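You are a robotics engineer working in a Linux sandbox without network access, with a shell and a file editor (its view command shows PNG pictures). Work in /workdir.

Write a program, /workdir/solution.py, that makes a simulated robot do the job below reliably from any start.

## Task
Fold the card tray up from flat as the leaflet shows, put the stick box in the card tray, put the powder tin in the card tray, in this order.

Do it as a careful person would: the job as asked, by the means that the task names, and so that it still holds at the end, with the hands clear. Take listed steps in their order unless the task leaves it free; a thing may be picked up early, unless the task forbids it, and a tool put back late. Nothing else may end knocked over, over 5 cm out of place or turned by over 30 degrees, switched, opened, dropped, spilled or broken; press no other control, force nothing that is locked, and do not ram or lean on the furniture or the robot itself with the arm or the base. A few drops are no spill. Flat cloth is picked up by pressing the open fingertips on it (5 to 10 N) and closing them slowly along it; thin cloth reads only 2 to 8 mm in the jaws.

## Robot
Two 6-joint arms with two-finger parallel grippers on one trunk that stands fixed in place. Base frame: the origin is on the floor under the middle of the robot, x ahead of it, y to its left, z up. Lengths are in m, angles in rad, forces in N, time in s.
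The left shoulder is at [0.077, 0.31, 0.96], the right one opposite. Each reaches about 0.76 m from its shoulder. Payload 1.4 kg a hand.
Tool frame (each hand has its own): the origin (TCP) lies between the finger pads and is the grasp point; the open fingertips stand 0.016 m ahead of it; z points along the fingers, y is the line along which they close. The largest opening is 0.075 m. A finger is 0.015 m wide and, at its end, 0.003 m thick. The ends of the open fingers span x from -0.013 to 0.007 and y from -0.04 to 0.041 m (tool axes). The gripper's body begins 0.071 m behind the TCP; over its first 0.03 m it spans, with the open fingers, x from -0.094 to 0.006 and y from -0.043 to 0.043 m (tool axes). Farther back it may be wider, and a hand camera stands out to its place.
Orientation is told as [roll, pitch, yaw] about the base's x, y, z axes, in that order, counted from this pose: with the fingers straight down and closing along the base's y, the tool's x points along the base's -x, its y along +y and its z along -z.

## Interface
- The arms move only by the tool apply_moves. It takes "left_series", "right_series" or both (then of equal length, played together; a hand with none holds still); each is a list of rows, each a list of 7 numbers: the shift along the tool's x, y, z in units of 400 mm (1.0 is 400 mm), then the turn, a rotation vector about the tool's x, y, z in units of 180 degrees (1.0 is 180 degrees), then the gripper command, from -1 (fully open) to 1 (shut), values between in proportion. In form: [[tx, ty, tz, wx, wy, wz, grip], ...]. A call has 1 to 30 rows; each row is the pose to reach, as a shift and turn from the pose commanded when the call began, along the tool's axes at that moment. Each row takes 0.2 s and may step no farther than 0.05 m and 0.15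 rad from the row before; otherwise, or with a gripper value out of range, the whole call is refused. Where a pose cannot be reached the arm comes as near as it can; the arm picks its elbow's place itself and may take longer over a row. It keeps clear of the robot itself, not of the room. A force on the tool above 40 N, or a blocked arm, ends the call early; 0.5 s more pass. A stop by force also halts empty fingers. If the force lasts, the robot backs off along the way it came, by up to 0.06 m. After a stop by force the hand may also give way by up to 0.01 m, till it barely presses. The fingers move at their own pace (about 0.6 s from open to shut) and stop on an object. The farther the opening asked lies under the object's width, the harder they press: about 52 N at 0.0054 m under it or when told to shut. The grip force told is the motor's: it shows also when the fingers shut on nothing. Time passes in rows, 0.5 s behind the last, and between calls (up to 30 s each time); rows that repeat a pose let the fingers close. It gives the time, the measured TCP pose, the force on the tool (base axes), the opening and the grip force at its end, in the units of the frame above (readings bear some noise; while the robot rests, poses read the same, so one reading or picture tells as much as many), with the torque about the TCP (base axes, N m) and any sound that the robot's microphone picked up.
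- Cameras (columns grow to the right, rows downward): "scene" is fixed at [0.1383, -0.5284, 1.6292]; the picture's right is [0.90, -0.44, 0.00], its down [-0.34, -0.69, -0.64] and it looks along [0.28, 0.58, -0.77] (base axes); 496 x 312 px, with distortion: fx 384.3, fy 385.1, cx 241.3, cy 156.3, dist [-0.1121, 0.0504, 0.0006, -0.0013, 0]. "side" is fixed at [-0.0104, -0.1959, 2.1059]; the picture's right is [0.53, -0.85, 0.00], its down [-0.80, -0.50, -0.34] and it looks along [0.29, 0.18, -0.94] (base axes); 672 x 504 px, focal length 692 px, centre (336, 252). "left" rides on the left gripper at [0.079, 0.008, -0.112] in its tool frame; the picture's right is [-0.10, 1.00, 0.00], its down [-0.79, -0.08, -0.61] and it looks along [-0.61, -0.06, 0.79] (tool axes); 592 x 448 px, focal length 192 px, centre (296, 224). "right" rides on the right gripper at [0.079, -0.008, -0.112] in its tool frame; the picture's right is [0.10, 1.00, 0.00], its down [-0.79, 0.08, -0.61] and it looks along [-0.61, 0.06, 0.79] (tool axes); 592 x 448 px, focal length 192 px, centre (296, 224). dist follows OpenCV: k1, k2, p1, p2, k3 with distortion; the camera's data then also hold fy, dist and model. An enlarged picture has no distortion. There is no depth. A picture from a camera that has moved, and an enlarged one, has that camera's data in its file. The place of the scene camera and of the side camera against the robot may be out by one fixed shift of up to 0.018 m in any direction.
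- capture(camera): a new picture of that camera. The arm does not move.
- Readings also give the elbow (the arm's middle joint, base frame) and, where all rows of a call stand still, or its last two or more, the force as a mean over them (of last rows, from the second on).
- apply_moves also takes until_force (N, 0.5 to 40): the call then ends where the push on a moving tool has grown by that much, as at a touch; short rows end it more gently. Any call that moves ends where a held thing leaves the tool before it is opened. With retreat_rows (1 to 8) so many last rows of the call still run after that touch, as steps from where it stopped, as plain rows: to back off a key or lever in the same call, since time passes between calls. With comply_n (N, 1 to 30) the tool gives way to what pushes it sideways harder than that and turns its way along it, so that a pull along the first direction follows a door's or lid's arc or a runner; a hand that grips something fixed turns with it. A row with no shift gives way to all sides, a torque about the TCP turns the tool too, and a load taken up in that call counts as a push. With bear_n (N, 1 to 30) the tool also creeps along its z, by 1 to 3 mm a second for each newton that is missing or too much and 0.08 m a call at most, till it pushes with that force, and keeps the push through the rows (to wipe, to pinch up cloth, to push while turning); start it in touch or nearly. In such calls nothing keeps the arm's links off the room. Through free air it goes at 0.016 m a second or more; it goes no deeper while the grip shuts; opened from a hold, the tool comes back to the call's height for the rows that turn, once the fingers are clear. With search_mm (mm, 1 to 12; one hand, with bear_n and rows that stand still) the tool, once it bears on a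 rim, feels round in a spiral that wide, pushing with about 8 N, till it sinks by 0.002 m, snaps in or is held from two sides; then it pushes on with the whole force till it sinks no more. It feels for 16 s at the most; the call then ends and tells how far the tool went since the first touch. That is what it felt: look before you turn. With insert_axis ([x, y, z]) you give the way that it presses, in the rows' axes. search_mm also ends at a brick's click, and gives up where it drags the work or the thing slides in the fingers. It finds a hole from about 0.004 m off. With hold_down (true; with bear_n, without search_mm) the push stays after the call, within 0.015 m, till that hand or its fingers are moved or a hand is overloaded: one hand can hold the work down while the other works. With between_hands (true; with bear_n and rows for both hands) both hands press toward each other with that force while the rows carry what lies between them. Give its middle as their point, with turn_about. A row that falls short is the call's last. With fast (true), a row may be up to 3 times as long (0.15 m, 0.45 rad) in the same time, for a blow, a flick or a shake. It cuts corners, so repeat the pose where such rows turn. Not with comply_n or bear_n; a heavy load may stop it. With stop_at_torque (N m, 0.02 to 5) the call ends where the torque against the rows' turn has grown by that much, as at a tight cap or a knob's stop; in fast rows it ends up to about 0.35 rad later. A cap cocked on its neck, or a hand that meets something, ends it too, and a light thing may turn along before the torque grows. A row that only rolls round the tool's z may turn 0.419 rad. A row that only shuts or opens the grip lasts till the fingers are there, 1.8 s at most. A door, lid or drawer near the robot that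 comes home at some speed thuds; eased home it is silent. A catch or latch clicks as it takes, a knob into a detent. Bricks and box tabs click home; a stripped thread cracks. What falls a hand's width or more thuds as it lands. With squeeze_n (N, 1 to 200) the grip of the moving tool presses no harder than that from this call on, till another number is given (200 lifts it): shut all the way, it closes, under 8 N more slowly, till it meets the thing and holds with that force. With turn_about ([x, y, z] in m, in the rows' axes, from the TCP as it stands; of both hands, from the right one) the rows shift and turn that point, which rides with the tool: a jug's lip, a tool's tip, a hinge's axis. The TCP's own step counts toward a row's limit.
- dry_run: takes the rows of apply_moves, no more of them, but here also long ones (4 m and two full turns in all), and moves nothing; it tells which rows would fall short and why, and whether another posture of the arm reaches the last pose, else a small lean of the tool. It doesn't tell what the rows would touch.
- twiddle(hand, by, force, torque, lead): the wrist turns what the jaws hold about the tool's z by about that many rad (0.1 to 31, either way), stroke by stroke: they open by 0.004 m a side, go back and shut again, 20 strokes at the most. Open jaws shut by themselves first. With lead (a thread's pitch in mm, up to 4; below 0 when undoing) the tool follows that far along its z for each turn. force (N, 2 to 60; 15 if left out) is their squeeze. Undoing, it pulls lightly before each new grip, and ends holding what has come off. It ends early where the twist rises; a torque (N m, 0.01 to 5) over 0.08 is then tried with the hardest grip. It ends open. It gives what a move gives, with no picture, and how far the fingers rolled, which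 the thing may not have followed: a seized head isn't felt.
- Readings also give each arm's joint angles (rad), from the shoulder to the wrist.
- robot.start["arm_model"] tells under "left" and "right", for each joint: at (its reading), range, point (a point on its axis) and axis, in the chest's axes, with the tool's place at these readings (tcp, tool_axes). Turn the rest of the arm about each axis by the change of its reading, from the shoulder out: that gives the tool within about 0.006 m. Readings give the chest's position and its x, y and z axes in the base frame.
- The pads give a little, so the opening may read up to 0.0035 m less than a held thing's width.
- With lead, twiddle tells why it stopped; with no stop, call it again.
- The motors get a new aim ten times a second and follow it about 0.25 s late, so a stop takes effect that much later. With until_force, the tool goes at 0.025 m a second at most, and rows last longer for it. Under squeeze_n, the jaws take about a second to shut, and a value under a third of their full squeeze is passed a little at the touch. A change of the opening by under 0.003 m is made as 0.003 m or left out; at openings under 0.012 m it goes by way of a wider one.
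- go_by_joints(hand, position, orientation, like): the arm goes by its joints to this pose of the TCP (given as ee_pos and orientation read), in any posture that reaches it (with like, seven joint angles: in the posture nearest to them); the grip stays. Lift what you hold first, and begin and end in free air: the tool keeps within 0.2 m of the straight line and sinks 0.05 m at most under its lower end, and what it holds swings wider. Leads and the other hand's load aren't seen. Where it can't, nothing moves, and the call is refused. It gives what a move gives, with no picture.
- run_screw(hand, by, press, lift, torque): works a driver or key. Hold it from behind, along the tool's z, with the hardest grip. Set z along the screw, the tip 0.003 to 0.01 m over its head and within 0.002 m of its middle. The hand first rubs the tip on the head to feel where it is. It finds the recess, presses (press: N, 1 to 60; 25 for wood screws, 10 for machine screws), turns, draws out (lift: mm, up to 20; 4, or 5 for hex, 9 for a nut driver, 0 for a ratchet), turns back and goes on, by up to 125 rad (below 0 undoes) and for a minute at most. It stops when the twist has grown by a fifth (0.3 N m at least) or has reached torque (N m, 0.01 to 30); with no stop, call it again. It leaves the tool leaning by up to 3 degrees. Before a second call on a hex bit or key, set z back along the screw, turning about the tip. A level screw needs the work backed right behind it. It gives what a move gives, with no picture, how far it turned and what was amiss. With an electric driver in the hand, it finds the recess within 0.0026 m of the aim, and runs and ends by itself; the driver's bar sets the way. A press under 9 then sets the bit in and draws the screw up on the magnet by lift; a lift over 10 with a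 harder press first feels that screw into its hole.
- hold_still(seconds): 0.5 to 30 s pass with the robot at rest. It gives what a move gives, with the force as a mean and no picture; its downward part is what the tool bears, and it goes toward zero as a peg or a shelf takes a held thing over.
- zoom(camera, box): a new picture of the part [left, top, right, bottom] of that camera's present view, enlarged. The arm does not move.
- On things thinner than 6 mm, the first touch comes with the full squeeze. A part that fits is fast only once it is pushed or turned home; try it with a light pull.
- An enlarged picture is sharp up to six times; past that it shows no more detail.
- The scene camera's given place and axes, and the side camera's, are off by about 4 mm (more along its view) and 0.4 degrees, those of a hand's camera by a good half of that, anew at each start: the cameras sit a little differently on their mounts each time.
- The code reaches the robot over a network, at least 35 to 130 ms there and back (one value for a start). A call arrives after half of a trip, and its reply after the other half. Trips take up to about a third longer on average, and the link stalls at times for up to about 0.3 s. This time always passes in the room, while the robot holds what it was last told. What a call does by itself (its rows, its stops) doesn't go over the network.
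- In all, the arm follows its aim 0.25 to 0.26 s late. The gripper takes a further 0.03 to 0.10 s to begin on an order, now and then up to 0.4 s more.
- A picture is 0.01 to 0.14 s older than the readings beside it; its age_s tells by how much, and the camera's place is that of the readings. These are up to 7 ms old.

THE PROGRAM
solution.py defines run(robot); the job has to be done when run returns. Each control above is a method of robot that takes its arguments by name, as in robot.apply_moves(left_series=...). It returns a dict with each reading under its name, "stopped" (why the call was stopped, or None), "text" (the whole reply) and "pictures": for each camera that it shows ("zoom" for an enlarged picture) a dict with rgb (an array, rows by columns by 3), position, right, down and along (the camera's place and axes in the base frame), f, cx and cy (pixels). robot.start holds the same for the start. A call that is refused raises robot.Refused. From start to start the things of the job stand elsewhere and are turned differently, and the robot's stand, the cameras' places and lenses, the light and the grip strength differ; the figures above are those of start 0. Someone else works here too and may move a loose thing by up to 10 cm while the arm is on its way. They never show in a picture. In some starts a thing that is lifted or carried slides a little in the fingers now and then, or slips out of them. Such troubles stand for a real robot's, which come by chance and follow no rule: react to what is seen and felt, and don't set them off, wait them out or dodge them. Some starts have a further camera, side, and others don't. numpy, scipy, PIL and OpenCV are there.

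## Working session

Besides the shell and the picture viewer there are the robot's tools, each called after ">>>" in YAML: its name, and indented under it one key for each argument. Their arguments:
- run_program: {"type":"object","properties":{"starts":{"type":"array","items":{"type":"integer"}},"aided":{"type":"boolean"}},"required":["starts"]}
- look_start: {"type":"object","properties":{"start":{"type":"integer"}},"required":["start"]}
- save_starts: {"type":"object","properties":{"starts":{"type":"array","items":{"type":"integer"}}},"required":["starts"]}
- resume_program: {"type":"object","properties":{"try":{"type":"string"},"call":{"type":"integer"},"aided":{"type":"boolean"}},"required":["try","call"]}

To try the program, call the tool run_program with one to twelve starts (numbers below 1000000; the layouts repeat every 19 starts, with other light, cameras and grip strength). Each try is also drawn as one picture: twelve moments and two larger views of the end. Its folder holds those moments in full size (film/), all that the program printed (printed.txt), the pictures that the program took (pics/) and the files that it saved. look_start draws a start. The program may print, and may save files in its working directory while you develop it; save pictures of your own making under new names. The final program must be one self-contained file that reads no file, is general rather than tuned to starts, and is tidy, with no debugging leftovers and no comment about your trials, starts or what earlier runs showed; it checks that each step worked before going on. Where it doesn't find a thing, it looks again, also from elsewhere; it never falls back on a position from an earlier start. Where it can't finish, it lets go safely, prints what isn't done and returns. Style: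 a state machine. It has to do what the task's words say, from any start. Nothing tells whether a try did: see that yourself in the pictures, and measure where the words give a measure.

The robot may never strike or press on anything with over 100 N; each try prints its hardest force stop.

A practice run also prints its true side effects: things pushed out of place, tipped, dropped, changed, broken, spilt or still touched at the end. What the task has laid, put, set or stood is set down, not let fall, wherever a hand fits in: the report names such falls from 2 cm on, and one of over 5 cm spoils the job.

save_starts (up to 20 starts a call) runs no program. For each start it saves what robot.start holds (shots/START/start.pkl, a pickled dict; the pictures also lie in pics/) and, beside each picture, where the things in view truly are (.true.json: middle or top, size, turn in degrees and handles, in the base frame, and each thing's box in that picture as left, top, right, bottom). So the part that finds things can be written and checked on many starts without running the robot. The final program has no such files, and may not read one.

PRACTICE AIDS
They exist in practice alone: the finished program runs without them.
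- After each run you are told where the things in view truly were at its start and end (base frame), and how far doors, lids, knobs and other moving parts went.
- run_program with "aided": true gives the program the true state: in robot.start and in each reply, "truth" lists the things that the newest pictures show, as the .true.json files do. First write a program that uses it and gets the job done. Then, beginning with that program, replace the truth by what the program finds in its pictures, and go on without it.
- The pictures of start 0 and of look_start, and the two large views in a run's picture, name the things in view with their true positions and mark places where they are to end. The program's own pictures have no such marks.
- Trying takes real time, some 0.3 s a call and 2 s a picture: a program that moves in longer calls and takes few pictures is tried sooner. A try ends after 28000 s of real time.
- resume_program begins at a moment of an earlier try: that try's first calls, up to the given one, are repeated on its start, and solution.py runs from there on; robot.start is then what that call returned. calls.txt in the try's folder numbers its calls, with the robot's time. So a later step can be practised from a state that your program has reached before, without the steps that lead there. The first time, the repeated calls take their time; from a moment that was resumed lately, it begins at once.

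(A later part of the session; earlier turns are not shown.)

```bash
cd /workdir && for s in 49 53 55 56 40 44; do echo == $s; cat runs/076_start$s/out.txt; done
```

```text
== 49
 4 r ERR tray[-4 9 0]
0 survey | W 0 0 @[539 -36] 29 
8 clear_away stick box | W 0 0 @[539 -36] 29 
26 slide_blank room 4 l [-100 -79]30[0 0] | W 0 0 @[380 31] 28 
26 slide_blank room 4 l [-100 -79]30[0 0] | W 0 0 @[380 31] 28 
38 crease_walls room 20 l [-50 135]10[-12 4] pin [0 -91]3[13 -23] | W 26 46 @[389 27] 3 
90 fold_wall -1 room 20 r [55 -131]180[0 -10] pin [-80 0]89[-12 7] | W 42 46 @[396 27] 6 
 128 l ERR w-=65/52 tray[-2 -11 0]
108 fold_wall -1 room 18 l [-80 -122]0[0 -10] pin [50 0]90[37 0] | W 52 46 @[405 24] 1 ERR w-=65/52 tray[-2 -10 0]
130 fold_wall -1 room 18 l [-80 -103]0[0 -10] pin [50 0]90[37 0] | W 88 46 L e -13 0 R e -13 0 @[405 24] 1 
155 fold_wall 1 room 18 l [-80 124]0[-15 0] pin [50 -20]87[23 -13] | W 87 51 L e -13 0 R e -13 0 @[374 23] 18 ERR w+=63/51
177 move_tray room 20 l [0 -88]0[0 0] | W 88 50 L e -13 0 R e -13 0 @[384 29] -1 
210 fold_wall 1 room 18 l [-80 113]0[-15 10] pin [50 -20]29[0 -14] | W 87 51 L e -13 0 R e -13 0 @[358 31] 14 ERR w+=60/51
230 move_tray room 20 l [0 -88]0[0 0] | W 88 51 L e -13 0 R e -13 0 @[381 31] 1 
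263 fold_wall 1 room 18 l [-80 111]0[-15 10] pin [50 -20]60[12 -7] | W 87 51 L e -13 0 R e -13 0 @[354 30] 17 
283 move_tray room 20 l [0 -88]0[0 0] | W 88 51 L e -13 0 R e -13 0 @[381 30] 0 
316 fold_wall 1 room 18 l [-80 117]0[-15 10] pin [50 -20]29[0 -14] | W 87 51 L e -13 0 R e -13 0 @[352 31] 16 ERR w+=60/51
336 move_tray room 20 l [0 -88]0[0 0] | W 88 51 L e -13 0 R e -13 0 @[383 30] 0 
369 fold_wall 1 room 18 l [-80 113]0[-15 10] pin [50 -20]29[0 -14] | W 87 51 L e -13 0 R e -13 0 @[354 32] 16 ERR w+=60/51
389 move_tray room 20 l [0 -88]0[0 0] | W 88 51 L e -13 0 R e -13 0 @[382 30] 0 
422 fold_wall 1 room 18 l [-80 115]0[-15 10] pin [50 -20]29[0 -14] | W 87 51 L e -13 0 R e -13 0 @[353 32] 16 ERR w+=60/51
442 move_tray room 20 l [0 -88]0[0 0] | W 88 51 L e -13 0 R e -13 0 @[384 29] 0 
END 479 sim 1267 real 1540 cpu 151
== 53
0 survey | W 0 0 @[500 -36] -15 
8 crease_walls room 19 l [-75 -135]-11[-23 -6] pin [-20 91]-143[37 0] | W 45 20 @[397 -3] -2 
62 fold_wall -1 room 18 r [80 -120]180[0 -10] pin [-50 0]117[-23 13] | W 85 20 L e -7 0 R e -7 0 @[403 -2] 1 
 101 l ERR w+=71/32
80 fold_wall 1 room 20 l [-55 138]0[-15 0] pin [80 -20]60[12 -7] | W 85 32 L e -7 0 R e -7 0 @[385 1] 11 ERR w+=71/32
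103 fold_wall 1 room 20 l [-55 97]0[-15 10] pin [50 -20]60[23 -13] TROUBLE 115 the left camera does not find the tray | W 85 32 L e -7 0 R e -7 0 @[386 2] 11
115 recover | W 85 32 L e -7 0 R e -7 0 @[386 2] 11 ERR w+=78/32
133 fold_ear 1 -1 room 18 r [149 -91]-173[28 -22] pin [-50 -68]-2[-24 -4] | W 86 32 L e -7 0 R e 91 0 @[384 2] 11 ERR w+=69/32
153 fold_wall 1 room 17 l [-80 99]0[-15 10] pin [50 -20]59[0 -14] TROUBLE 167 the left camera does not find the tray | W 85 32 L e -7 0 R e 91 0 @[384 2] 11
167 recover | W 85 32 L e -7 0 R e 91 0 @[384 2] 11 ERR w+=77/32
185 fold_ear 1 1 room 20 r [140 100]180[29 0] pin [-70 68]1[-12 4] TROUBLE 190 the fingers missed the wall | W 85 32 L e -7 0 R e 91 0 @[384 2] 11
190 recover | W 85 32 L e -7 0 R e 91 0 @[384 2] 11 ERR w+=76/32
206 fold_ear 1 1 room 20 r [139 102]180[29 0] pin [-70 68]1[-12 4] TROUBLE 211 the fingers missed the wall | W 85 32 L e -7 0 R e 91 0 @[384 2] 11
END 211 sim 602 real 750 cpu 99
== 55
 4 r ERR tray[2 17 1]
0 survey | W 0 0 @[314 -120] 13 ERR tray[1 12 1]
8 clear_away stick box | W 0 0 @[314 -120] 13 ERR tray[0 10 1]
26 crease_walls room 13 l [-50 135]11[-23 6] pin [20 -91]143[37 0] | W 22 47 @[377 -14] 3 
82 fold_wall -1 room 20 l [-80 -134]0[0 -10] pin [50 0]91[12 7] | W 46 47 @[379 -14] 2 
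103 fold_wall -1 room 18 r [80 -120]180[0 -10] pin [-50 0]90[-37 0] | W 88 46 L e -13 0 R e -13 0 @[382 -13] 4 ERR w+=57/46
 146 l ERR w+=69/48
125 fold_wall 1 room 19 l [-55 110]0[-15 10] pin [50 -20]60[23 -13] | W 87 48 L e -13 0 R e -13 0 @[364 -11] 15 ERR w+=69/48
148 move_tray room 20 l [0 -88]0[0 0] | W 88 48 L e -13 0 R e -13 0 @[375 -11] -1 ERR w+=58/48
181 fold_wall 1 room 18 l [-55 109]0[-15 10] pin [50 -20]60[23 -13] | W 87 49 L e -13 0 R e -13 0 @[355 -6] 12 
201 move_tray room 20 l [0 -88]0[0 0] | W 88 48 L e -13 0 R e -13 0 @[372 -12] -0 
 252 l ERR w+=69/50
234 fold_wall 1 room 19 l [-55 118]0[-15 10] pin [50 -20]60[23 -13] | W 87 50 L e -13 0 R e -13 0 @[356 -9] 10 ERR w+=69/50
254 move_tray room 20 l [0 -88]0[0 0] | W 88 49 L e -13 0 R e -13 0 @[374 -11] -0 
 305 l ERR w+=68/50
287 fold_wall 1 room 19 l [-55 116]0[-15 10] pin [50 -20]60[23 -13] | W 87 50 L e -13 0 R e -13 0 @[356 -6] 11 ERR w+=68/50
307 move_tray room 20 l [0 -88]0[0 0] | W 88 49 L e -13 0 R e -13 0 @[375 -12] -1 ERR w+=56/49
340 fold_wall 1 room 19 l [-55 111]0[-15 10] pin [50 -20]60[23 -13] | W 87 50 L e -13 0 R e -13 0 @[354 -9] 12 
360 move_tray room 20 l [0 -88]0[0 0] | W 88 50 L e -13 0 R e -13 0 @[377 -12] -1 
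 411 l ERR w+=67/51
393 fold_wall 1 room 18 l [-80 117]0[-15 10] pin [50 0]57[13 -23] | W 87 51 L e -13 0 R e -13 0 @[353 -13] 14 ERR w+=67/51
413 move_tray room 20 l [0 -88]0[0 0] | W 88 50 L e -13 0 R e -13 0 @[370 -14] -1 
END 450 sim 1184 real 1466 cpu 133
== 56
 4 r ERR tray[-17 7 -1]
0 survey | W 0 0 @[442 -17] -30 ERR tray[-12 4 -1]
 38 r ERR tray[-6 9 -6]
8 crease_walls room 20 l [-20 -135]0[0 -6] pin [20 91]120[23 13] | W 44 30 @[377 -1] -1 
57 fold_wall -1 room 18 l [-80 -121]0[0 -10] pin [50 0]63[23 13] | W 48 30 @[385 -2] -5 
75 fold_wall -1 room 18 r [80 -119]180[0 -10] pin [-50 0]117[-23 13] | W 87 30 L e -12 0 R e -12 0 @[389 -2] -3 
 121 l ERR w+=69/36
100 fold_wall 1 room 20 l [-55 133]0[-15 0] pin [80 -20]60[12 -7] | W 86 36 L e -12 0 R e -12 0 @[370 3] 8 ERR w+=69/36
 147 l ERR w+=80/32
123 fold_wall 1 room 19 l [-80 100]0[-15 10] pin [20 -20]60[23 -13] | W 70 32 L e -11 0 R e -12 0 @[370 3] 8 ERR w+=80/32
149 fold_wall -1 room 17 l [-80 -100]0[0 -10] pin [50 20]60[23 -13] | W 95 32 L e -40 0 R e -40 0 @[372 3] 7 ERR w+=66/32
 195 l ERR w+=82/30
171 fold_wall 1 room 18 l [-80 102]0[-15 10] pin [50 -20]60[12 -7] | W 83 30 L e -40 0 R e -40 0 @[372 3] 7 ERR w+=82/30
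197 fold_ear 1 -1 room 19 r [120 -123]180[15 0] pin [-70 -68]-2[-24 -4] | W 86 30 L e -40 0 R e 91 0 @[370 2] 7 ERR w+=79/30
220 fold_ear 1 1 room 20 r [140 95]178[29 8] pin [-80 68]1[-12 4] TROUBLE 231 the fingers missed the wall | W 86 30 L e -40 0 R e 91 0 @[370 2] 7
231 recover | W 86 30 L e -40 0 R e 91 0 @[370 2] 7 ERR w+=77/30
247 fold_ear 1 1 room 20 r [137 102]178[29 8] pin [-80 68]1[-12 4] TROUBLE 252 the fingers missed the wall | W 86 30 L e -40 0 R e 91 0 @[370 2] 7
252 recover | W 86 30 L e -40 0 R e 91 0 @[370 2] 7 
 285 l ERR w+=76/47
268 fold_wall 1 room 19 l [-80 128]0[-15 10] pin [50 -20]180[27 0] | W 86 47 L e -40 0 R e 91 0 @[366 3] 9 ERR w+=76/47
287 fold_ear 1 1 room 20 r [137 101]178[29 8] pin [-80 68]1[-12 4] TROUBLE 296 the fingers missed the wall | W 86 39 L e -40 0 R e 91 0 @[366 3] 9
296 recover | W 86 39 L e -40 0 R e 91 0 @[366 3] 9 
312 fold_wall 1 room 16 l [-80 123]0[-15 10] pin [50 -20]59[0 -14] | W 86 48 L e -40 0 R e 90 0 @[341 3] 23 
331 move_tray room 20 l [0 -88]0[0 0] | W 89 47 L e -40 0 R e 90 0 @[368 6] -0 
364 fold_wall 1 room 19 r [80 119]180[15 10] pin [-20 -20]120[-23 -13] | W 89 84 L e -40 -1 R e 90 -1 @[367 5] -2 
384 fold_ear 1 1 room 20 r [144 95]146[29 8] pin [-80 68]1[-12 4] | W 89 85 L e -40 -1 R e 90 91 @[366 6] -3 
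407 raise_end 1 room 6 r [238 0]90[24 0] pin [-80 68]2[-24 4] | W 89 85 L e -40 -1 o 1 0 0 R e 91 91 o 51 18 1 @[369 10] -2 
 447 HEARD click, click
435 roll_end 1 room 9 r [193 0]90[15 0] pin [-80 66]0[-24 0] | W 88 89 L e -40 -1 o 1 0 0 R e 90 90 o 90 81 99 @[369 11] -2 
461 seat_end 1 room 20 r [104 0]180[0 0] | W 88 89 L e -40 -1 o 1 0 0 R e 90 90 o 90 87 92 @[369 11] -2 
480 fold_ear -1 -1 room 20 l [-114 -127]2[-29 8] pin [70 -66]180[12 0] | W 90 89 L e 92 -1 o 1 0 0 R e 90 90 o 90 87 92 @[368 11] -2 
500 fold_ear -1 1 room 20 l [-145 89]34[-29 8] pin [70 66]180[12 0] | W 90 90 L e 92 89 o 1 0 0 R e 90 90 o 90 87 92 @[367 10] -2 
525 raise_end -1 room 5 l [-238 0]90[-24 0] pin [80 66]180[24 0] | W 90 90 L e 92 89 o 51 19 1 R e 90 90 o 90 87 92 @[365 -2] -1 
 565 HEARD click, click
553 roll_end -1 room 9 l [-193 0]90[-15 0] pin [80 66]180[24 0] | W 89 89 L e 90 90 o 90 81 98 R e 90 90 o 90 87 92 @[365 -3] -1 
579 seat_end -1 room 20 l [-104 0]0[0 0] | W 89 90 L e 90 90 o 90 90 89 R e 90 90 o 90 87 92 @[365 -8] -2 
601 pack stick box TROUBLE 609 the left arm stopped short: stopped in row 5 (left hand): the held thing left the tool; the commanded pose is now the measured one | W 89 90 L e 90 90 o 90 90 89 R e 90 90 o 90 87 92 @[365 -8] -2
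END 609 sim 1709 real 2195 cpu 202
== 40
0 survey | W 0 0 @[306 -31] -2 
8 clear_away stick box | W 0 0 @[306 -31] -2 
26 slide_blank room 20 l [-66 90]0[0 0] | W 0 0 @[364 6] -3 
26 slide_blank room 20 l [-66 90]0[0 0] | W 0 0 @[364 6] -3 
 64 right hand out of reach, approached as far as the arm can row 9 (row 9: the arm would meet the other arm; short by 0.015 m and 0.052 rad)
38 crease_walls room 16 l [-75 135]0[0 4] pin [-20 -91]180[0 -27] TROUBLE 64 the right arm stopped short: out of reach | W 47 35 L e 0 0 o 1 0 0 o 1 0 0 @[336 7] -3 tilt 51
64 recover | W 27 16 @[296 12] -2 
84 fold_wall -1 room -20 l [-80 -137]0[-15 8] pin [50 0]90[0 0] TROUBLE 84 there is no room for the hands | W 27 16 @[296 12] -2
84 recover | W 27 16 @[296 12] -2 
98 fold_wall -1 room -20 l [-80 -137]0[-15 8] pin [50 0]60[0 0] TROUBLE 98 there is no room for the hands | W 27 16 @[296 12] -2
98 recover | W 27 16 @[296 12] -2 
112 fold_wall -1 room -20 l [-80 -137]0[-15 8] pin [50 0]90[0 0] TROUBLE 112 there is no room for the hands | W 27 16 @[296 12] -2
END 112 sim 320 real 383 cpu 90
== 44
 7 l ERR tray[-9 3 -5]
 11 l ERR tray[-9 1 -3]
0 survey | W 0 0 @[492 69] 30 
12 crease_walls room 20 l [-50 135]11[-23 6] pin [0 -91]1[7 -12] | W 23 49 @[418 10] 2 
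68 fold_wall -1 room 20 l [-80 -135]0[0 -10] pin [50 0]91[12 7] | W 46 49 @[419 10] 1 
89 fold_wall -1 room 18 l [-80 -119]0[0 -10] pin [50 20]63[27 0] | W 48 49 @[430 9] -5 
111 fold_wall -1 room 18 l [-80 -118]0[0 -10] pin [50 20]63[27 0] | W 52 49 @[438 8] -10 
125 move_tray room 20 l [0 -88]0[0 0] | W 52 48 @[407 14] 0 
164 fold_wall -1 room 18 l [-80 -115]0[0 -10] pin [50 20]63[27 0] | W 82 48 L e -1 0 R e -1 0 @[412 15] -3 
182 fold_wall 1 room 18 l [-80 122]0[-15 0] pin [50 -20]60[12 -7] | W 81 53 L e -1 0 R e -1 0 @[379 16] 16 
205 move_tray room 20 l [0 -88]0[0 0] | W 82 52 L e -1 0 R e -1 0 @[406 12] -1 ERR w+=46/52
238 fold_wall 1 room 18 l [-80 123]0[-15 0] pin [50 -20]60[12 -7] | W 82 82 L e -1 -1 R e -1 -1 @[398 14] 4 
256 fold_ear 1 -1 room 20 r [151 -86]-173[28 -22] pin [-70 -68]-1[-12 -4] | W 86 82 L e -1 -1 R e 92 -1 @[396 14] 4 
281 fold_ear 1 1 room 20 r [141 92]178[29 8] pin [-70 68]1[-12 4] | W 82 86 L e -1 -1 R e 92 90 @[394 15] 3 
308 raise_end 1 room 6 r [238 0]90[24 0] pin [-80 68]2[-24 4] | W 82 85 L e -1 -1 o 1 0 0 R e 92 90 o 52 17 1 @[393 23] 3 
 348 HEARD click, click
336 roll_end 1 room 10 r [192 0]90[15 0] pin [-80 66]0[-24 0] | W 88 90 L e -1 -1 o 1 0 0 R e 90 90 o 90 80 99 @[393 25] 3 
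362 seat_end 1 room 20 r [104 0]180[0 0] | W 88 90 L e -1 -1 o 1 0 0 R e 90 90 o 90 88 91 @[393 25] 3 
381 fold_ear -1 -1 room 13 l [-151 -84]-7[-28 -22] pin [70 -66]180[12 0] | W 90 90 L e 91 -1 o 1 0 0 R e 90 90 o 90 88 91 @[393 25] 3 
401 fold_ear -1 1 room 20 l [-141 88]2[-29 8] pin [70 66]180[12 0] | W 90 90 L e 91 92 o 1 0 0 R e 90 90 o 90 88 91 @[388 23] 5 
428 raise_end -1 room 1 l [-238 0]90[-24 0] pin [90 66]180[24 0] | W 90 90 L e 90 92 o 51 11 1 R e 90 90 o 90 88 91 @[393 -1] 5 
 472 HEARD click, click
460 roll_end -1 room 1 l [-200 0]90[-15 0] pin [90 66]180[24 0] | W 90 90 L e 90 90 o 90 80 99 R e 90 90 o 90 88 91 @[394 -2] 6 
486 seat_end -1 room 20 l [-104 0]0[0 0] | W 90 90 L e 90 90 o 90 88 91 R e 90 90 o 90 88 91 @[395 -9] 3 
508 pack stick box | W 90 90 L e 90 90 o 90 88 91 R e 90 90 o 90 88 91 @[395 -9] 3 
529 pack powder tin TROUBLE 533 the powder tin is out of reach | W 90 90 L e 90 90 o 90 88 91 R e 90 90 o 90 88 91 @[395 -9] 3
533 recover | W 90 90 L e 90 90 o 90 88 91 R e 90 90 o 90 88 91 @[395 -9] 3 
550 pack powder tin TROUBLE 550 the powder tin is out of reach | W 90 90 L e 90 90 o 90 88 91 R e 90 90 o 90 88 91 @[395 -9] 3
550 recover | W 90 90 L e 90 90 o 90 88 91 R e 90 90 o 90 88 91 @[395 -9] 3 
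564 pack powder tin TROUBLE 564 the powder tin is out of reach | W 90 90 L e 90 90 o 90 88 91 R e 90 90 o 90 88 91 @[395 -9] 3
564 recover | W 90 90 L e 90 90 o 90 88 91 R e 90 90 o 90 88 91 @[395 -9] 3 
578 pack powder tin TROUBLE 578 the powder tin is out of reach | W 90 90 L e 90 90 o 90 88 91 R e 90 90 o 90 88 91 @[395 -9] 3
END 578 sim 1491 real 2017 cpu 162
```

```bash
cd /workdir && for s in 39 47 48 51 54; do echo == $s; cut -c1-170 runs/076_start$s/out.txt | sed -e 's/room \(-\?[0-9]*\) . \[[^|]*pin/room \1 pin/'; done
```

```text
== 39
0 survey | W 0 0 @[328 4] 37 
 55 l ERR tray[-5 11 1]
8 crease_walls room 20 pin [0 -91]113[32 -18] | W 28 46 @[368 -7] 3 ERR tray[-4 9 0]
57 fold_wall -1 room 20 pin [50 20]90[14 0] | W 46 46 @[371 -6] 1 
78 fold_wall -1 room 18 pin [50 0]90[37 0] | W 88 46 L e -13 0 R e -13 0 @[374 -6] -1 
100 fold_wall 1 room 18 pin [-50 -20]121[-7 -12] | W 87 64 L e -13 0 R e -13 0 @[362 -9] -8 ERR w+=73/64
124 fold_wall 1 room 19 pin [-20 -20]120[-23 -13] | W 87 88 L e -13 -13 R e -13 -13 @[362 -10] -8 
147 fold_ear 1 -1 room 14 pin [-80 -68]-2[-24 -4] | W 86 87 L e -13 -13 R e 91 -13 @[358 -10] -9 
173 fold_ear 1 1 room 19 pin [-90 68]0[0 4] | W 86 85 L e -13 -13 R e 90 89 @[354 -8] -10 
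199 raise_end 1 room 13 pin [-80 68]2[-24 4] | W 86 85 L e -13 -13 o 1 0 0 R e 91 89 o 51 21 1 @[353 -3] -10 
 241 HEARD click, click
229 roll_end 1 room 12 pin [-80 66]0[-24 0] | W 88 89 L e -13 -13 o 1 0 0 R e 90 90 o 90 81 98 @[353 -3] -11 
255 seat_end 1 room 20 r [104 0]180[0 0] | W 88 89 L e -13 -13 o 1 0 0 R e 90 90 o 90 88 91 @[353 -3] -11 
275 fold_ear -1 -1 room 20 pin [70 -66]180[12 0] | W 90 89 L e 91 -13 o 1 0 0 R e 90 90 o 90 88 91 @[351 -3] -11 
294 fold_ear -1 1 room 20 pin [70 66]180[12 0] | W 90 90 L e 91 87 o 1 0 0 R e 90 90 o 90 88 91 @[347 -3] -10 
321 raise_end -1 room 8 pin [80 -66]180[24 0] | W 90 90 L e 91 87 o 51 17 1 R e 90 90 o 90 88 91 @[342 -16] -11 
 364 HEARD click, click
352 roll_end -1 room 7 pin [80 -66]180[24 0] | W 89 89 L e 90 90 o 90 81 98 R e 90 90 o 90 89 91 @[341 -19] -10 
378 seat_end -1 room 20 l [-104 0]0[0 0] | W 89 89 L e 90 90 o 90 89 91 R e 90 90 o 90 88 91 @[343 -21] -10 
397 pack stick box | W 89 89 L e 90 90 o 90 89 91 R e 90 90 o 90 88 91 @[344 -21] -10 
414 pack powder tin | W 89 89 L e 90 90 o 90 89 91 R e 90 90 o 90 88 91 @[344 -21] -10 
END 436 sim 1138 real 1569 cpu 103
== 47
 4 r ERR tray[-5 11 -2]
0 survey | W 0 0 @[477 -64] 20 
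16 crease_walls room 20 pin [0 91]-37[-37 0] | W 41 17 R e 0 1 @[386 4] -0 
72 fold_wall -1 room 18 pin [-50 0]117[-23 13] | W 86 17 L e -11 0 R e -11 1 @[391 5] 2 
 111 l ERR w+=63/46
90 fold_wall 1 room 20 pin [50 -20]84[32 -18] | W 86 46 L e -11 0 R e -11 1 @[388 8] 5 ERR w+=63/46
 134 l ERR w+=75/36
113 fold_wall 1 room 19 pin [20 -20]60[23 -13] | W 70 36 L e -11 0 R e -11 1 @[388 9] 5 ERR w+=75/36
 156 l ERR e+-=-10/-40 w+=69/37
136 fold_wall -1 room 18 pin [50 20]84[32 -18] | W 95 37 L e -40 0 R e -40 1 @[389 10] 5 ERR e+-=-10/-40 w+=69/37
 165 r ERR w+=67/37
 179 l ERR w+=80/36
158 fold_wall 1 room 18 pin [50 -20]60[12 -7] | W 82 36 L e -40 0 R e -40 1 @[389 10] 5 ERR w+=80/36
 194 r ERR w+=52/37 tray[-9 -1 -1]
181 fold_ear 1 -1 room 19 pin [-70 -68]-1[-12 -4] | W 86 37 L e -40 0 R e 91 1 @[387 10] 5 
207 fold_wall 1 room 17 pin [50 0]57[0 -27] | W 86 50 L e -39 0 R e 91 1 @[366 9] 17 ERR w+=61/50
233 move_tray room 20 l [0 -88]0[0 0] | W 90 50 L e -39 0 R e 91 1 @[392 -3] -1 
266 fold_wall 1 room 18 pin [-50 -20]120[-23 -13] | W 90 85 L e -39 -6 R e 91 -6 @[388 -5] -4 
285 fold_ear 1 1 room 20 pin [-80 68]1[-12 4] | W 90 85 L e -39 -6 R e 91 89 @[386 -5] -4 
309 raise_end 1 room 13 pin [-40 68]-179[-12 4] | W 90 85 L e -39 -6 o 1 0 0 R e 91 89 o 0 14 1 @[390 -5] -5 
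339 raise_end 1 room 14 pin [-40 68]-179[-12 4] | W 90 85 L e -39 -6 o 1 0 0 R e 91 89 o 51 31 4 @[391 -5] -5 
 368 HEARD click, click
356 roll_end 1 room 2 pin [-40 66]180[-12 0] | W 90 90 L e -39 -6 o 1 0 0 R e 90 90 o 90 81 98 @[390 -5] -5 
382 seat_end 1 room 20 r [104 0]180[0 0] | W 90 90 L e -39 -6 o 1 0 0 R e 90 90 o 90 89 90 @[391 -5] -5 
402 fold_ear -1 -1 room 20 pin [70 -66]180[12 0] | W 90 90 L e 90 -6 o 1 0 0 R e 90 90 o 90 89 90 @[389 -5] -5 
422 fold_ear -1 1 room 20 pin [70 66]180[12 0] | W 90 90 L e 90 90 o 1 0 0 R e 90 90 o 90 89 90 @[387 -6] -3 
449 raise_end -1 room 2 pin [90 -66]180[24 0] | W 91 90 L e 90 90 o 51 10 1 R e 90 90 o 90 89 90 @[388 -28] -3 
 495 HEARD click, click
480 roll_end -1 room 1 pin [90 -66]180[24 0] | W 90 89 L e 90 90 o 90 81 98 R e 90 90 o 90 89 90 @[387 -31] -1 
509 seat_end -1 room 20 l [-104 0]0[0 0] | W 90 89 L e 90 90 o 90 88 91 R e 90 90 o 90 89 90 @[387 -35] -1 
528 pack stick box | W 90 89 L e 90 90 o 90 88 91 R e 90 90 o 90 89 90 @[387 -36] -0 
546 pack powder tin | W 90 89 L e 90 90 o 90 88 91 R e 90 90 o 90 89 90 @[387 -36] -0 
END 568 sim 1506 real 2038 cpu 156
== 48
0 survey | W 0 0 @[303 166] 31 
8 clear_away powder tin | W 0 0 @[303 166] 31 
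27 crease_walls room 20 pin [0 -91]143[37 0] | W 23 51 @[338 -47] 3 
88 fold_wall -1 room 18 pin [-50 0]119[-12 7] | W 23 50 @[349 -43] 9 
109 fold_wall -1 room 19 pin [-50 0]89[-12 7] | W 29 51 R e 0 1 @[362 -40] 16 
131 move_tray room 20 r [45 88]180[0 0] | W 28 52 R e 0 1 @[332 -44] -0 
165 fold_wall -1 room 16 pin [-80 0]119[-12 7] | W 29 52 R e 0 1 @[341 -42] 5 
186 fold_wall -1 room 19 pin [-50 0]119[-12 7] | W 35 52 R e 0 1 @[351 -38] 10 
208 move_tray room 20 l [-45 88]0[0 0] | W 35 52 R e 0 1 @[326 -44] 2 
242 fold_wall -1 room 19 pin [-50 0]119[-12 7] | W 37 52 R e 0 1 @[336 -40] 7 ERR w+=43/52
263 fold_wall -1 room 18 pin [-50 0]119[-12 7] | W 86 52 L e -12 0 R e -12 1 @[338 -39] 9 
277 fold_wall 1 room 19 pin [20 -20]60[23 -13] | W 86 84 L e -11 -1 R e -12 -1 @[338 -39] 9 
 315 right hand out of reach, approached as far as the arm can row 17 (row 17: the arm would meet the other arm; short by 0.011 m and 0.0 rad)
299 fold_ear 1 -1 room -0 pin [-90 -68]0[0 -4] TROUBLE 315 the right arm stopped short: out of reach | W 85 84 L e -11 -1 R e 141 -1 @[340 -37] 10
 317 right hand out of reach, approached as far as the arm can row 1 (row 1: the arm would meet the other arm; short by 0.013 m and 0.017 rad)
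315 recover | W 85 84 L e -11 -1 R e 76 -1 @[340 -37] 10 
335 fold_ear 1 1 room 10 pin [-80 68]1[-12 4] | W 85 86 L e -11 -1 R e 76 88 @[340 -36] 9 
354 fold_ear 1 -1 room -4 pin [-70 -68]-1[-12 -4] | W 85 85 L e -11 -1 R e 94 87 @[341 -34] 10 
379 raise_end 1 room 6 pin [-90 68]2[-24 4] | W 85 85 L e -11 -1 o 1 0 0 R e 94 88 o 51 19 1 @[338 -32] 9 
 432 HEARD click, click
407 roll_end 1 room 10 pin [-80 -66]0[0 0] | W 90 88 L e -11 -1 o 1 0 0 R e 90 90 o 90 80 99 @[339 -30] 9 
444 seat_end 1 room 20 r [104 0]180[0 0] | W 90 88 L e -11 -1 o 1 0 0 R e 90 90 o 90 88 92 @[339 -31] 10 
463 fold_ear -1 -1 room 1 pin [80 -66]180[24 0] | W 90 88 L e 89 -1 R e 90 90 o 90 88 92 @[338 -36] 10 
485 fold_ear -1 1 room 20 pin [70 66]180[12 0] | W 90 90 L e 89 91 R e 90 90 o 90 88 92 @[336 -40] 11 
511 raise_end -1 room 16 pin [40 -66]0[12 0] | W 91 90 L e 89 91 o 51 20 1 R e 90 90 o 90 88 92 @[329 -42] 12 
 551 HEARD click, click
539 roll_end -1 room 12 pin [40 -66]0[12 0] | W 91 89 L e 90 90 o 90 80 99 R e 90 90 o 90 88 92 @[330 -42] 12 
565 seat_end -1 room 20 l [-104 0]0[0 0] | W 91 89 L e 90 90 o 90 89 91 R e 90 90 o 90 88 92 @[330 -42] 12 
584 pack stick box | W 91 89 L e 90 90 o 90 89 91 R e 90 90 o 90 88 92 @[330 -42] 12 
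601 pack powder tin | W 91 89 L e 90 90 o 90 89 91 R e 90 90 o 90 88 92 @[330 -42] 12 
END 628 sim 1636 real 2118 cpu 163
== 51
0 survey | W 0 0 @[448 -73] -13 
8 clear_away stick box | W 0 0 @[448 -73] -13 
27 crease_walls room 20 pin [50 -91]-29[0 -14] | W 22 50 @[403 4] -9 
84 fold_wall -1 room 20 pin [50 20]90[14 0] | W 44 50 @[406 5] -11 
105 fold_wall -1 room 17 pin [50 20]63[27 0] | W 47 49 @[414 2] -16 ERR w+=57/49
127 move_tray room 19 r [0 88]180[15 0] | W 46 52 @[389 1] -5 
161 fold_wall -1 room 18 pin [-50 20]117[-27 0] | W 86 52 L e -8 0 R e -8 0 @[392 1] -3 
182 fold_wall 1 room 18 pin [-50 -20]120[-12 -7] | W 85 80 L e -8 -1 R e -8 -1 @[384 0] -9 
206 fold_ear 1 -1 room 7 pin [-80 -68]0[0 -4] | W 86 80 L e -8 -1 R e 92 -1 @[385 1] -8 
230 fold_ear 1 1 room 20 pin [-80 68]1[-12 4] | W 86 84 L e -8 -1 R e 92 89 @[384 2] -9 
256 raise_end 1 room 20 pin [-40 68]-179[-12 4] | W 85 83 L e -8 -1 o 1 0 0 R e 92 89 o 51 34 2 @[390 -2] -10 
 317 HEARD click, click
289 roll_end 1 room 3 pin [-80 -66]0[0 0] | W 90 88 L e -8 -1 o 1 0 0 R e 90 90 o 90 80 99 @[391 -1] -9 
330 seat_end 1 room 20 r [104 0]180[0 0] | W 90 88 L e -8 -1 o 1 0 0 R e 90 90 o 90 88 91 @[391 -1] -9 
349 fold_ear -1 -1 room 20 pin [50 -66]180[24 0] | W 90 88 L e 89 -1 o 1 0 0 R e 90 90 o 90 88 91 @[389 -1] -9 
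369 fold_ear -1 1 room 20 pin [70 66]180[12 0] | W 90 90 L e 89 91 R e 90 90 o 90 88 91 @[386 -2] -8 
396 raise_end -1 room 3 pin [80 -66]180[24 0] | W 90 90 L e 89 91 o 51 15 1 R e 90 90 o 90 88 91 @[379 -18] -9 
 439 HEARD click, click
427 roll_end -1 room 6 pin [80 -66]180[24 0] | W 90 89 L e 90 90 o 90 81 98 R e 90 90 o 90 88 91 @[378 -21] -8 
453 seat_end -1 room 20 l [-104 0]0[0 0] | W 90 89 L e 90 90 o 90 88 91 R e 90 90 o 90 88 91 @[380 -23] -9 
472 pack stick box | W 90 89 L e 90 90 o 90 88 91 R e 90 90 o 90 88 91 @[380 -23] -9 
489 pack powder tin | W 90 89 L e 90 90 o 90 88 91 R e 90 90 o 90 88 91 @[380 -23] -9 
END 510 sim 1265 real 1697 cpu 116
== 54
0 survey | W 0 0 @[376 59] 20 
8 crease_walls room 17 pin [-20 -91]157[18 -32] | W 27 45 @[368 -3] 2 
61 fold_wall -1 room 20 pin [-80 0]89[-12 7] | W 43 45 @[375 -4] 5 ERR w+=54/45
79 fold_wall -1 room 18 pin [-50 20]117[-27 0] | W 47 45 @[384 -3] 11 
101 move_tray room 20 l [0 -88]0[0 0] | W 51 44 @[377 -5] 0 
134 fold_wall -1 room 18 pin [50 0]90[37 0] | W 88 44 L e -15 0 R e -15 0 @[377 -4] 0 
152 fold_wall 1 room 18 pin [50 -20]59[7 -12] | W 87 58 L e -15 0 R e -15 0 @[357 0] 11 ERR w+=70/58
 197 l ERR e-+=97/-43 e++=-10/-42
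176 fold_wall 1 room 18 pin [50 -20]60[23 -13] | W 87 96 L e -15 -43 R e -15 -42 @[358 2] 11 ERR e-+=97/-43 e++=-10/-42
 213 r ERR e-+=99/-43
199 fold_ear 1 -1 room 19 pin [-70 -68]-1[-12 -4] | W 85 96 L e -15 -43 R e 92 -42 @[356 1] 11 ERR e-+=98/-43
224 fold_ear 1 1 room 16 pin [-70 68]2[-24 4] | W 85 86 L e -14 -43 R e 92 91 @[353 1] 11 ERR e-+=99/-43
250 raise_end 1 room 5 pin [-90 68]2[-24 4] | W 85 85 L e -14 -10 o 1 0 0 R e 92 91 o 51 16 1 @[349 10] 11 ERR e-+=96/-10
 300 r ERR e-+=96/-22 w-=69/88
278 move_tray room 20 l [0 -88]0[0 0] | W 88 85 L e -14 -22 R e 92 90 o 50 16 1 @[364 2] 0 
 330 HEARD click, click
313 roll_end 1 room 4 pin [-90 -66]0[0 0] | W 90 88 L e -14 -22 o 1 0 0 R e 90 90 o 90 80 99 @[361 2] 1 
344 seat_end 1 room 20 r [104 0]180[0 0] | W 90 88 L e -14 -22 o 1 0 0 R e 90 90 o 90 88 91 @[361 2] 1 
363 fold_ear -1 -1 room 20 pin [50 -66]180[24 0] | W 90 88 L e 90 -22 o 1 0 0 R e 90 90 o 90 88 91 @[359 2] 1 
383 fold_ear -1 1 room 19 pin [50 66]180[24 0] | W 90 90 L e 90 89 R e 90 90 o 90 88 91 @[357 1] 2 
409 raise_end -1 room 2 pin [80 66]180[24 0] | W 90 90 L e 90 89 o 51 18 1 R e 90 90 o 90 88 91 @[359 -11] 1 
 449 HEARD click, click
437 roll_end -1 room 8 pin [80 66]180[24 0] | W 89 90 L e 90 90 o 90 81 98 R e 90 90 o 90 88 91 @[357 -12] 2 
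463 seat_end -1 room 20 l [-104 0]0[0 0] | W 89 90 L e 90 90 o 90 88 92 R e 90 90 o 90 88 91 @[357 -17] 1 
482 pack stick box | W 89 90 L e 90 90 o 90 88 92 R e 90 90 o 90 88 91 @[357 -17] 1 
499 pack powder tin | W 89 90 L e 90 90 o 90 88 92 R e 90 90 o 90 88 91 @[357 -17] 1 
END 520 sim 1334 real 1777 cpu 128
```

```bash
cd /workdir && cat tools/tr.py; cat dev/x4.py; python3 tools/tr.py 076_start49 left 118 126;  python3 tools/tr.py 076_start49 left 165 174; python3 tools/tr.py 076_start49 left 142 150
```

```text
"""tr.py RUN HAND FROM TO"""
import sys,pickle,glob,numpy as np
S={}; exec(''.join(open(f).read() for f in sorted(glob.glob('/workdir/src/[a-y]_*.py'))),S); globals().update({k:v for k,v in S.items() if k[0]!='_'})
L=pickle.load(open(f'/workdir/runs/{sys.argv[1]}/log.pkl','rb')); h=sys.argv[2]; looks={n:(hh,s) for n,hh,s in L['looks']}
for e in L['log']:
    if int(sys.argv[3])<=e['n']<=int(sys.argv[4]) and e['name']!='go_by_joints':
        r=e['r']; c,R=OLD['tray_truth'](e['T']); g=rich(e['goal'])[h]
        if e['name']=='capture':
            if e['n'] in looks: t=rich(looks[e['n']][1]['world']['tray']); print(e['n'],'look',looks[e['n']][0],'belief',I(t.pos*1000),round(heading(t.rot[:,1])))
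            continue
        print(e['n'],e['name'][:4],'goal',I(g.pos*1000),'at',I(vec(*r[h+'_ee_pos'])*1000),I(np.degrees(r[h+'_orientation'])),'F',I(r[h+'_force']),'w',round(r[h+'_grip_width']*1000),'|',fold_text(true_folds(e['T']))[:int(sys.argv[5]) if len(sys.argv)>5 else 8],I(c*1000),round(heading(R[:,1])),'t',e['T']['card tray']['tilt'])
def main(j):
    world,hands,arms=j.world,j.hands,j.arms
    sv=-1; out=sv*V
    def setup():
        swept=[block for angle in (90,115,145) for block in panel_blocks(world.tray, world.folds | {('wall', sv): angle}).values()]
        plan=world.plan(wall_strokes(sv,world.folds),FLOOR_PINS,swept); hands.pin(OTHER[plan.hand],plan.pin); hands.hover(plan.hand,plan.ways[0]); return plan
    plan=setup()
    for H,last,top in [(0,9,50),(3,14,50),(4.5,14,50),(6,14,50),(0,9,50),(4.5,9,50),(4.5,18,50),(4.5,14,90),(4.5,14,90),(3,14,90),(4.5,9,90)]:
        hand=plan.hand; u=plan.ways[0].at[0]; hold=plan.ways[0].stance; pt=fingertip(hold,out,OPEN); hinge=vec(u,sv*FLOOR_V,2); finger=-hold[:,2]*(0,1,1)
        def edge(angle,depth,clear=0,force=0*Z,pace=7): return Way(hinge+WALL*swung(out,Z,angle)-depth*finger+(1+clear)*out,hold,OPEN,pt,force,pace)
        start=true_folds(SPY.T)['wall',sv]; b=world.folds['wall',sv]; world.folds['wall',sv]=start; bite=min(22,WALL*math.sin(math.radians(start))-1)
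        F=lambda a:-out*np.interp(a,(20,70),(H,3)) if H else 2*swung(out,Z,a+90)
        w0=edge(start,bite,14,pace=15); ways=[w0._replace(at=w0.at+70*Z),w0,edge(start,bite,0,F(start) if H else -2*out)]
        ways+=[edge(a,np.interp(a,(start,70),(bite,last)),0,F(a)) for a in (35,50,70,90) if start+5<a<=top]
        try:
            hands.move(hand,ways[:2]); j.eyes.expect(); j.eyes.look(hand); c0,R0=OLD['tray_truth'](SPY.T); tr=[]; n=SPY.n
            for w in ways[2:]:
                hands.move(hand,[w]); pos,R=arms.pose(hand); G=arms.goal[hand]; c1,R1=OLD['tray_truth'](SPY.T)
                tr.append('%d:%d,%d s%d'%(round(true_folds(SPY.T)['wall',sv]),*I((1000*(pos-G.pos)+(R-G.rot)@pt)@world.tray.rot*(1,sv,1))[1:].tolist(),1000*math.dist(c0+.08*R0[:,0],c1+.08*R1[:,0])))
                if H in(0,4.5) and last<15: arms.call('capture',camera=hand)
            say(n,H,last,'start %.0f/%.0f'%(start,b),' | '.join(tr),'pinF',I(arms.reading[OTHER[hand]+'_force']))
            flat=lambda v,z,f=0:Way(vec(u,sv*v,z),hold,OPEN,pt,-f*Z,10)
            hands.move(hand,[ways[-1]._replace(force=0*Z),flat(130,45),flat(130,80)])
            world.folds['wall',sv]=true_folds(SPY.T)['wall',sv]; j.eyes.expect(slide=10); j.eyes.look(hand)
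            if world.folds['wall',sv]>30: hands.move(hand,[flat(85,70),flat(85,30),flat(100,18,1),flat(106,4,5)._replace(wait=10),flat(106,60),flat(125,80)])
        except Trouble as t:
            say('trouble',t); j.recover(); plan=setup()
118 appl goal [297  94 862] at [297  94 861] [ 11  -2 -86] F [-2  4  1] w 75 | W 42 46 [396  28 744] 6 t 0
120 look left belief [386  27 740] 6
121 appl goal [298  91 782] at [297  90 782] [ 11  -2 -87] F [2 0 2] w 75 | W 42 46 [395  28 744] 6 t 0
122 look left belief [385  24 740] 6
123 appl goal [390 100 790] at [367 105 765] [  5   0 -87] F [-6  0  5] w 75 | W 85 46 [401  26 744] 3 t 0
124 hold goal [390 100 790] at [367 105 765] [  5   0 -87] F [-7  0  3] w 75 | W 85 46 [401  26 744] 3 t 0
125 appl goal [331  94 862] at [330  94 860] [ 11  -1 -86] F [ 1  2 -3] w 75 | W 52 46 [405  24 744] 1 t 0
126 appl goal [322  70 902] at [321  71 902] [ -1 -19   4] F [ 2 -1 -2] w 0 | W 52 46 [405  24 744] 1 t 0
165 appl goal [496 108 858] at [498 107 858] [  3 -16 -93] F [-5  4  0] w 74 | W 88 46  [405  24 744] 0 t 0
167 look left belief [398  25 740] 1
168 appl goal [493 103 776] at [492 102 776] [  2 -16 -93] F [1 0 3] w 74 | W 88 46  [405  24 744] 0 t 0
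169 look left belief [396  22 740] 0
170 appl goal [396 106 781] at [380 119 764] [ -1 -14 -90] F [4 3 6] w 75 | W 87 92  [378  23 744] 16 t 0
171 hold goal [396 106 781] at [377 120 764] [ -2 -13 -90] F [5 2 4] w 75 | W 87 93  [377  23 744] 17 t 0
172 appl goal [457 103 854] at [457 104 853] [  2 -16 -93] F [-1 -1 -3] w 74 | W 87 51  [374  23 744] 19 t 0
173 appl goal [338  74 902] at [338  75 901] [ -1 -19  -2] F [ 4 -2  1] w 0 | W 87 51  [374  23 744] 18 t 0
142 appl goal [280 340 940] at [279 340 941] [ 0  0 30] F [ 3 -1  1] w 0 | W 52 46 [405  25 744] 1 t 0
143 appl goal [333 100 877] at [333 101 876] [ 10  -1 -92] F [ 1 -1  0] w 75 | W 52 46 [405  25 744] 1 t 0
145 look left belief [394  25 740] 1
146 appl goal [336  96 796] at [328  96 793] [ 10  -1 -93] F [-3  1  2] w 75 | W 39 46 [405  25 744] 1 t 0
147 look left belief [395  22 740] 0
148 appl goal [411  98 791] at [407 100 793] [ 11  -1 -92] F [-6  2 18] w 75 | W 143 46 [405  25 744] 1 t 0
149 hold goal [411  98 791] at [409  99 791] [ 11  -1 -92] F [-6  2 14] w 75 | W 147 46 [405  24 744] 0 t 0
150 appl goal [352  97 863] at [351  99 862] [ 11  -1 -92] F [ 0  2 -3] w 75 | W 88 46  [405  24 744] 0 t 0
```

```bash
cd /workdir && python3 tools/tr.py 076_start49 right 158 172 | grep -v look; echo; python3 tools/tr.py 076_start55 right 130 144 | grep -v look; echo;  python3 tools/tr.py 076_start55 left 138 144 | grep -v look; echo; python3 tools/tr.py 076_start49 right 121 124 | grep -v look
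```

```text
158 appl goal [ 280 -340  940] at [ 280 -339  941] [  0   0 -30] F [2 1 1] w 0 | W 88 46  [405  24 744] 1 t 0
160 appl goal [386  -4 854] at [385  -4 855] [ 27 -16  -4] F [-6 -4  2] w 40 | W 88 46  [405  24 744] 1 t 0
163 appl goal [384  -2 772] at [382  -2 777] [ 27 -15  -4] F [-1 -2  6] w 40 | W 88 46  [405  24 744] 1 t 0
164 appl goal [382  -8 773] at [381  -8 773] [ 27 -16  -4] F [-1  2 18] w 39 | W 88 46  [405  24 744] 1 t 0
165 appl goal [382  -8 773] at [381  -8 773] [ 27 -16  -3] F [ 0  3 18] w 39 | W 88 46  [405  24 744] 0 t 0
168 appl goal [382  -8 773] at [381  -8 773] [ 27 -16  -3] F [ 0  2 17] w 39 | W 88 46  [405  24 744] 0 t 0
170 appl goal [382  -8 773] at [375 -14 772] [ 26 -14  -3] F [-2  1 20] w 39 | W 87 92  [378  23 744] 16 t 0
171 hold goal [382  -8 773] at [375 -14 772] [ 26 -14  -3] F [-2  1 20] w 39 | W 87 93  [377  23 744] 17 t 0
172 appl goal [382  -8 773] at [374 -15 773] [ 26 -14  -3] F [-1  1 19] w 39 | W 87 51  [374  23 744] 19 t 0

130 appl goal [370 -58 850] at [370 -58 850] [ 26   3 -26] F [-2  0  1] w 40 | W 88 46  [382 -13 747] 4 t 0
133 appl goal [367 -56 769] at [365 -54 772] [ 27   3 -25] F [-1 -2  6] w 40 | W 88 46  [382 -13 747] 5 t 0
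134 appl goal [367 -62 769] at [367 -60 770] [ 27   2 -25] F [-2  2 18] w 39 | W 88 46  [382 -13 747] 5 t 0
135 appl goal [367 -62 769] at [367 -60 770] [ 27   2 -25] F [-2  3 16] w 39 | W 88 46  [382 -13 747] 5 t 0
138 appl goal [367 -62 769] at [367 -60 770] [ 27   2 -25] F [-1  3 18] w 39 | W 88 46  [382 -13 747] 5 t 0
140 appl goal [367 -62 769] at [362 -61 770] [ 27   3 -25] F [-3  0 20] w 39 | W 87 86  [367 -11 747] 13 t 0
141 hold goal [367 -62 769] at [362 -61 770] [ 27   3 -25] F [-3  0 20] w 39 | W 87 86  [367 -11 747] 13 t 0
142 appl goal [367 -62 769] at [362 -61 770] [ 27   3 -25] F [-3  1 19] w 39 | W 87 48  [364 -11 747] 15 t 0
143 appl goal [367 -62 769] at [362 -61 770] [ 27   3 -25] F [-2  1 19] w 39 | W 87 48  [364 -11 747] 15 t 0
144 appl goal [367 -62 769] at [362 -61 770] [ 27   3 -25] F [-3  0 19] w 39 | W 87 48  [364 -11 747] 15 t 0

138 appl goal [460  39 795] at [458  39 795] [ -4 -18 -90] F [-2  0  4] w 75 | W 88 46  [382 -13 747] 5 t 0
140 appl goal [396  37 787] at [397  48 772] [ -3 -16 -89] F [6 0 5] w 36 | W 87 86  [367 -11 747] 13 t 0
141 hold goal [396  37 787] at [397  48 772] [ -3 -16 -89] F [6 0 5] w 36 | W 87 86  [367 -11 747] 13 t 0
142 appl goal [455  40 861] at [456  44 859] [ -3 -18 -90] F [-1  0 -2] w 36 | W 87 48  [364 -11 747] 15 t 0
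143 appl goal [311  21 910] at [319  23 907] [ -1 -20  -6] F [ 4 -4  1] w 0 | W 87 48  [364 -11 747] 15 t 0
144 appl goal [311  21 910] at [311  20 909] [ -4 -23   4] F [ 5 -6  1] w 0 | W 87 48  [364 -11 747] 15 t 0

121 appl goal [392 -16 769] at [388 -13 769] [41 -2  6] F [ 3  4 19] w 39 | W 42 46 [395  28 744] 6 t 0
123 appl goal [392 -16 769] at [390 -15 769] [41 -2  6] F [ 3  3 19] w 39 | W 85 46 [401  26 744] 3 t 0
124 hold goal [392 -16 769] at [390 -15 769] [41 -2  6] F [ 4  3 20] w 39 | W 85 46 [401  26 744] 3 t 0
```

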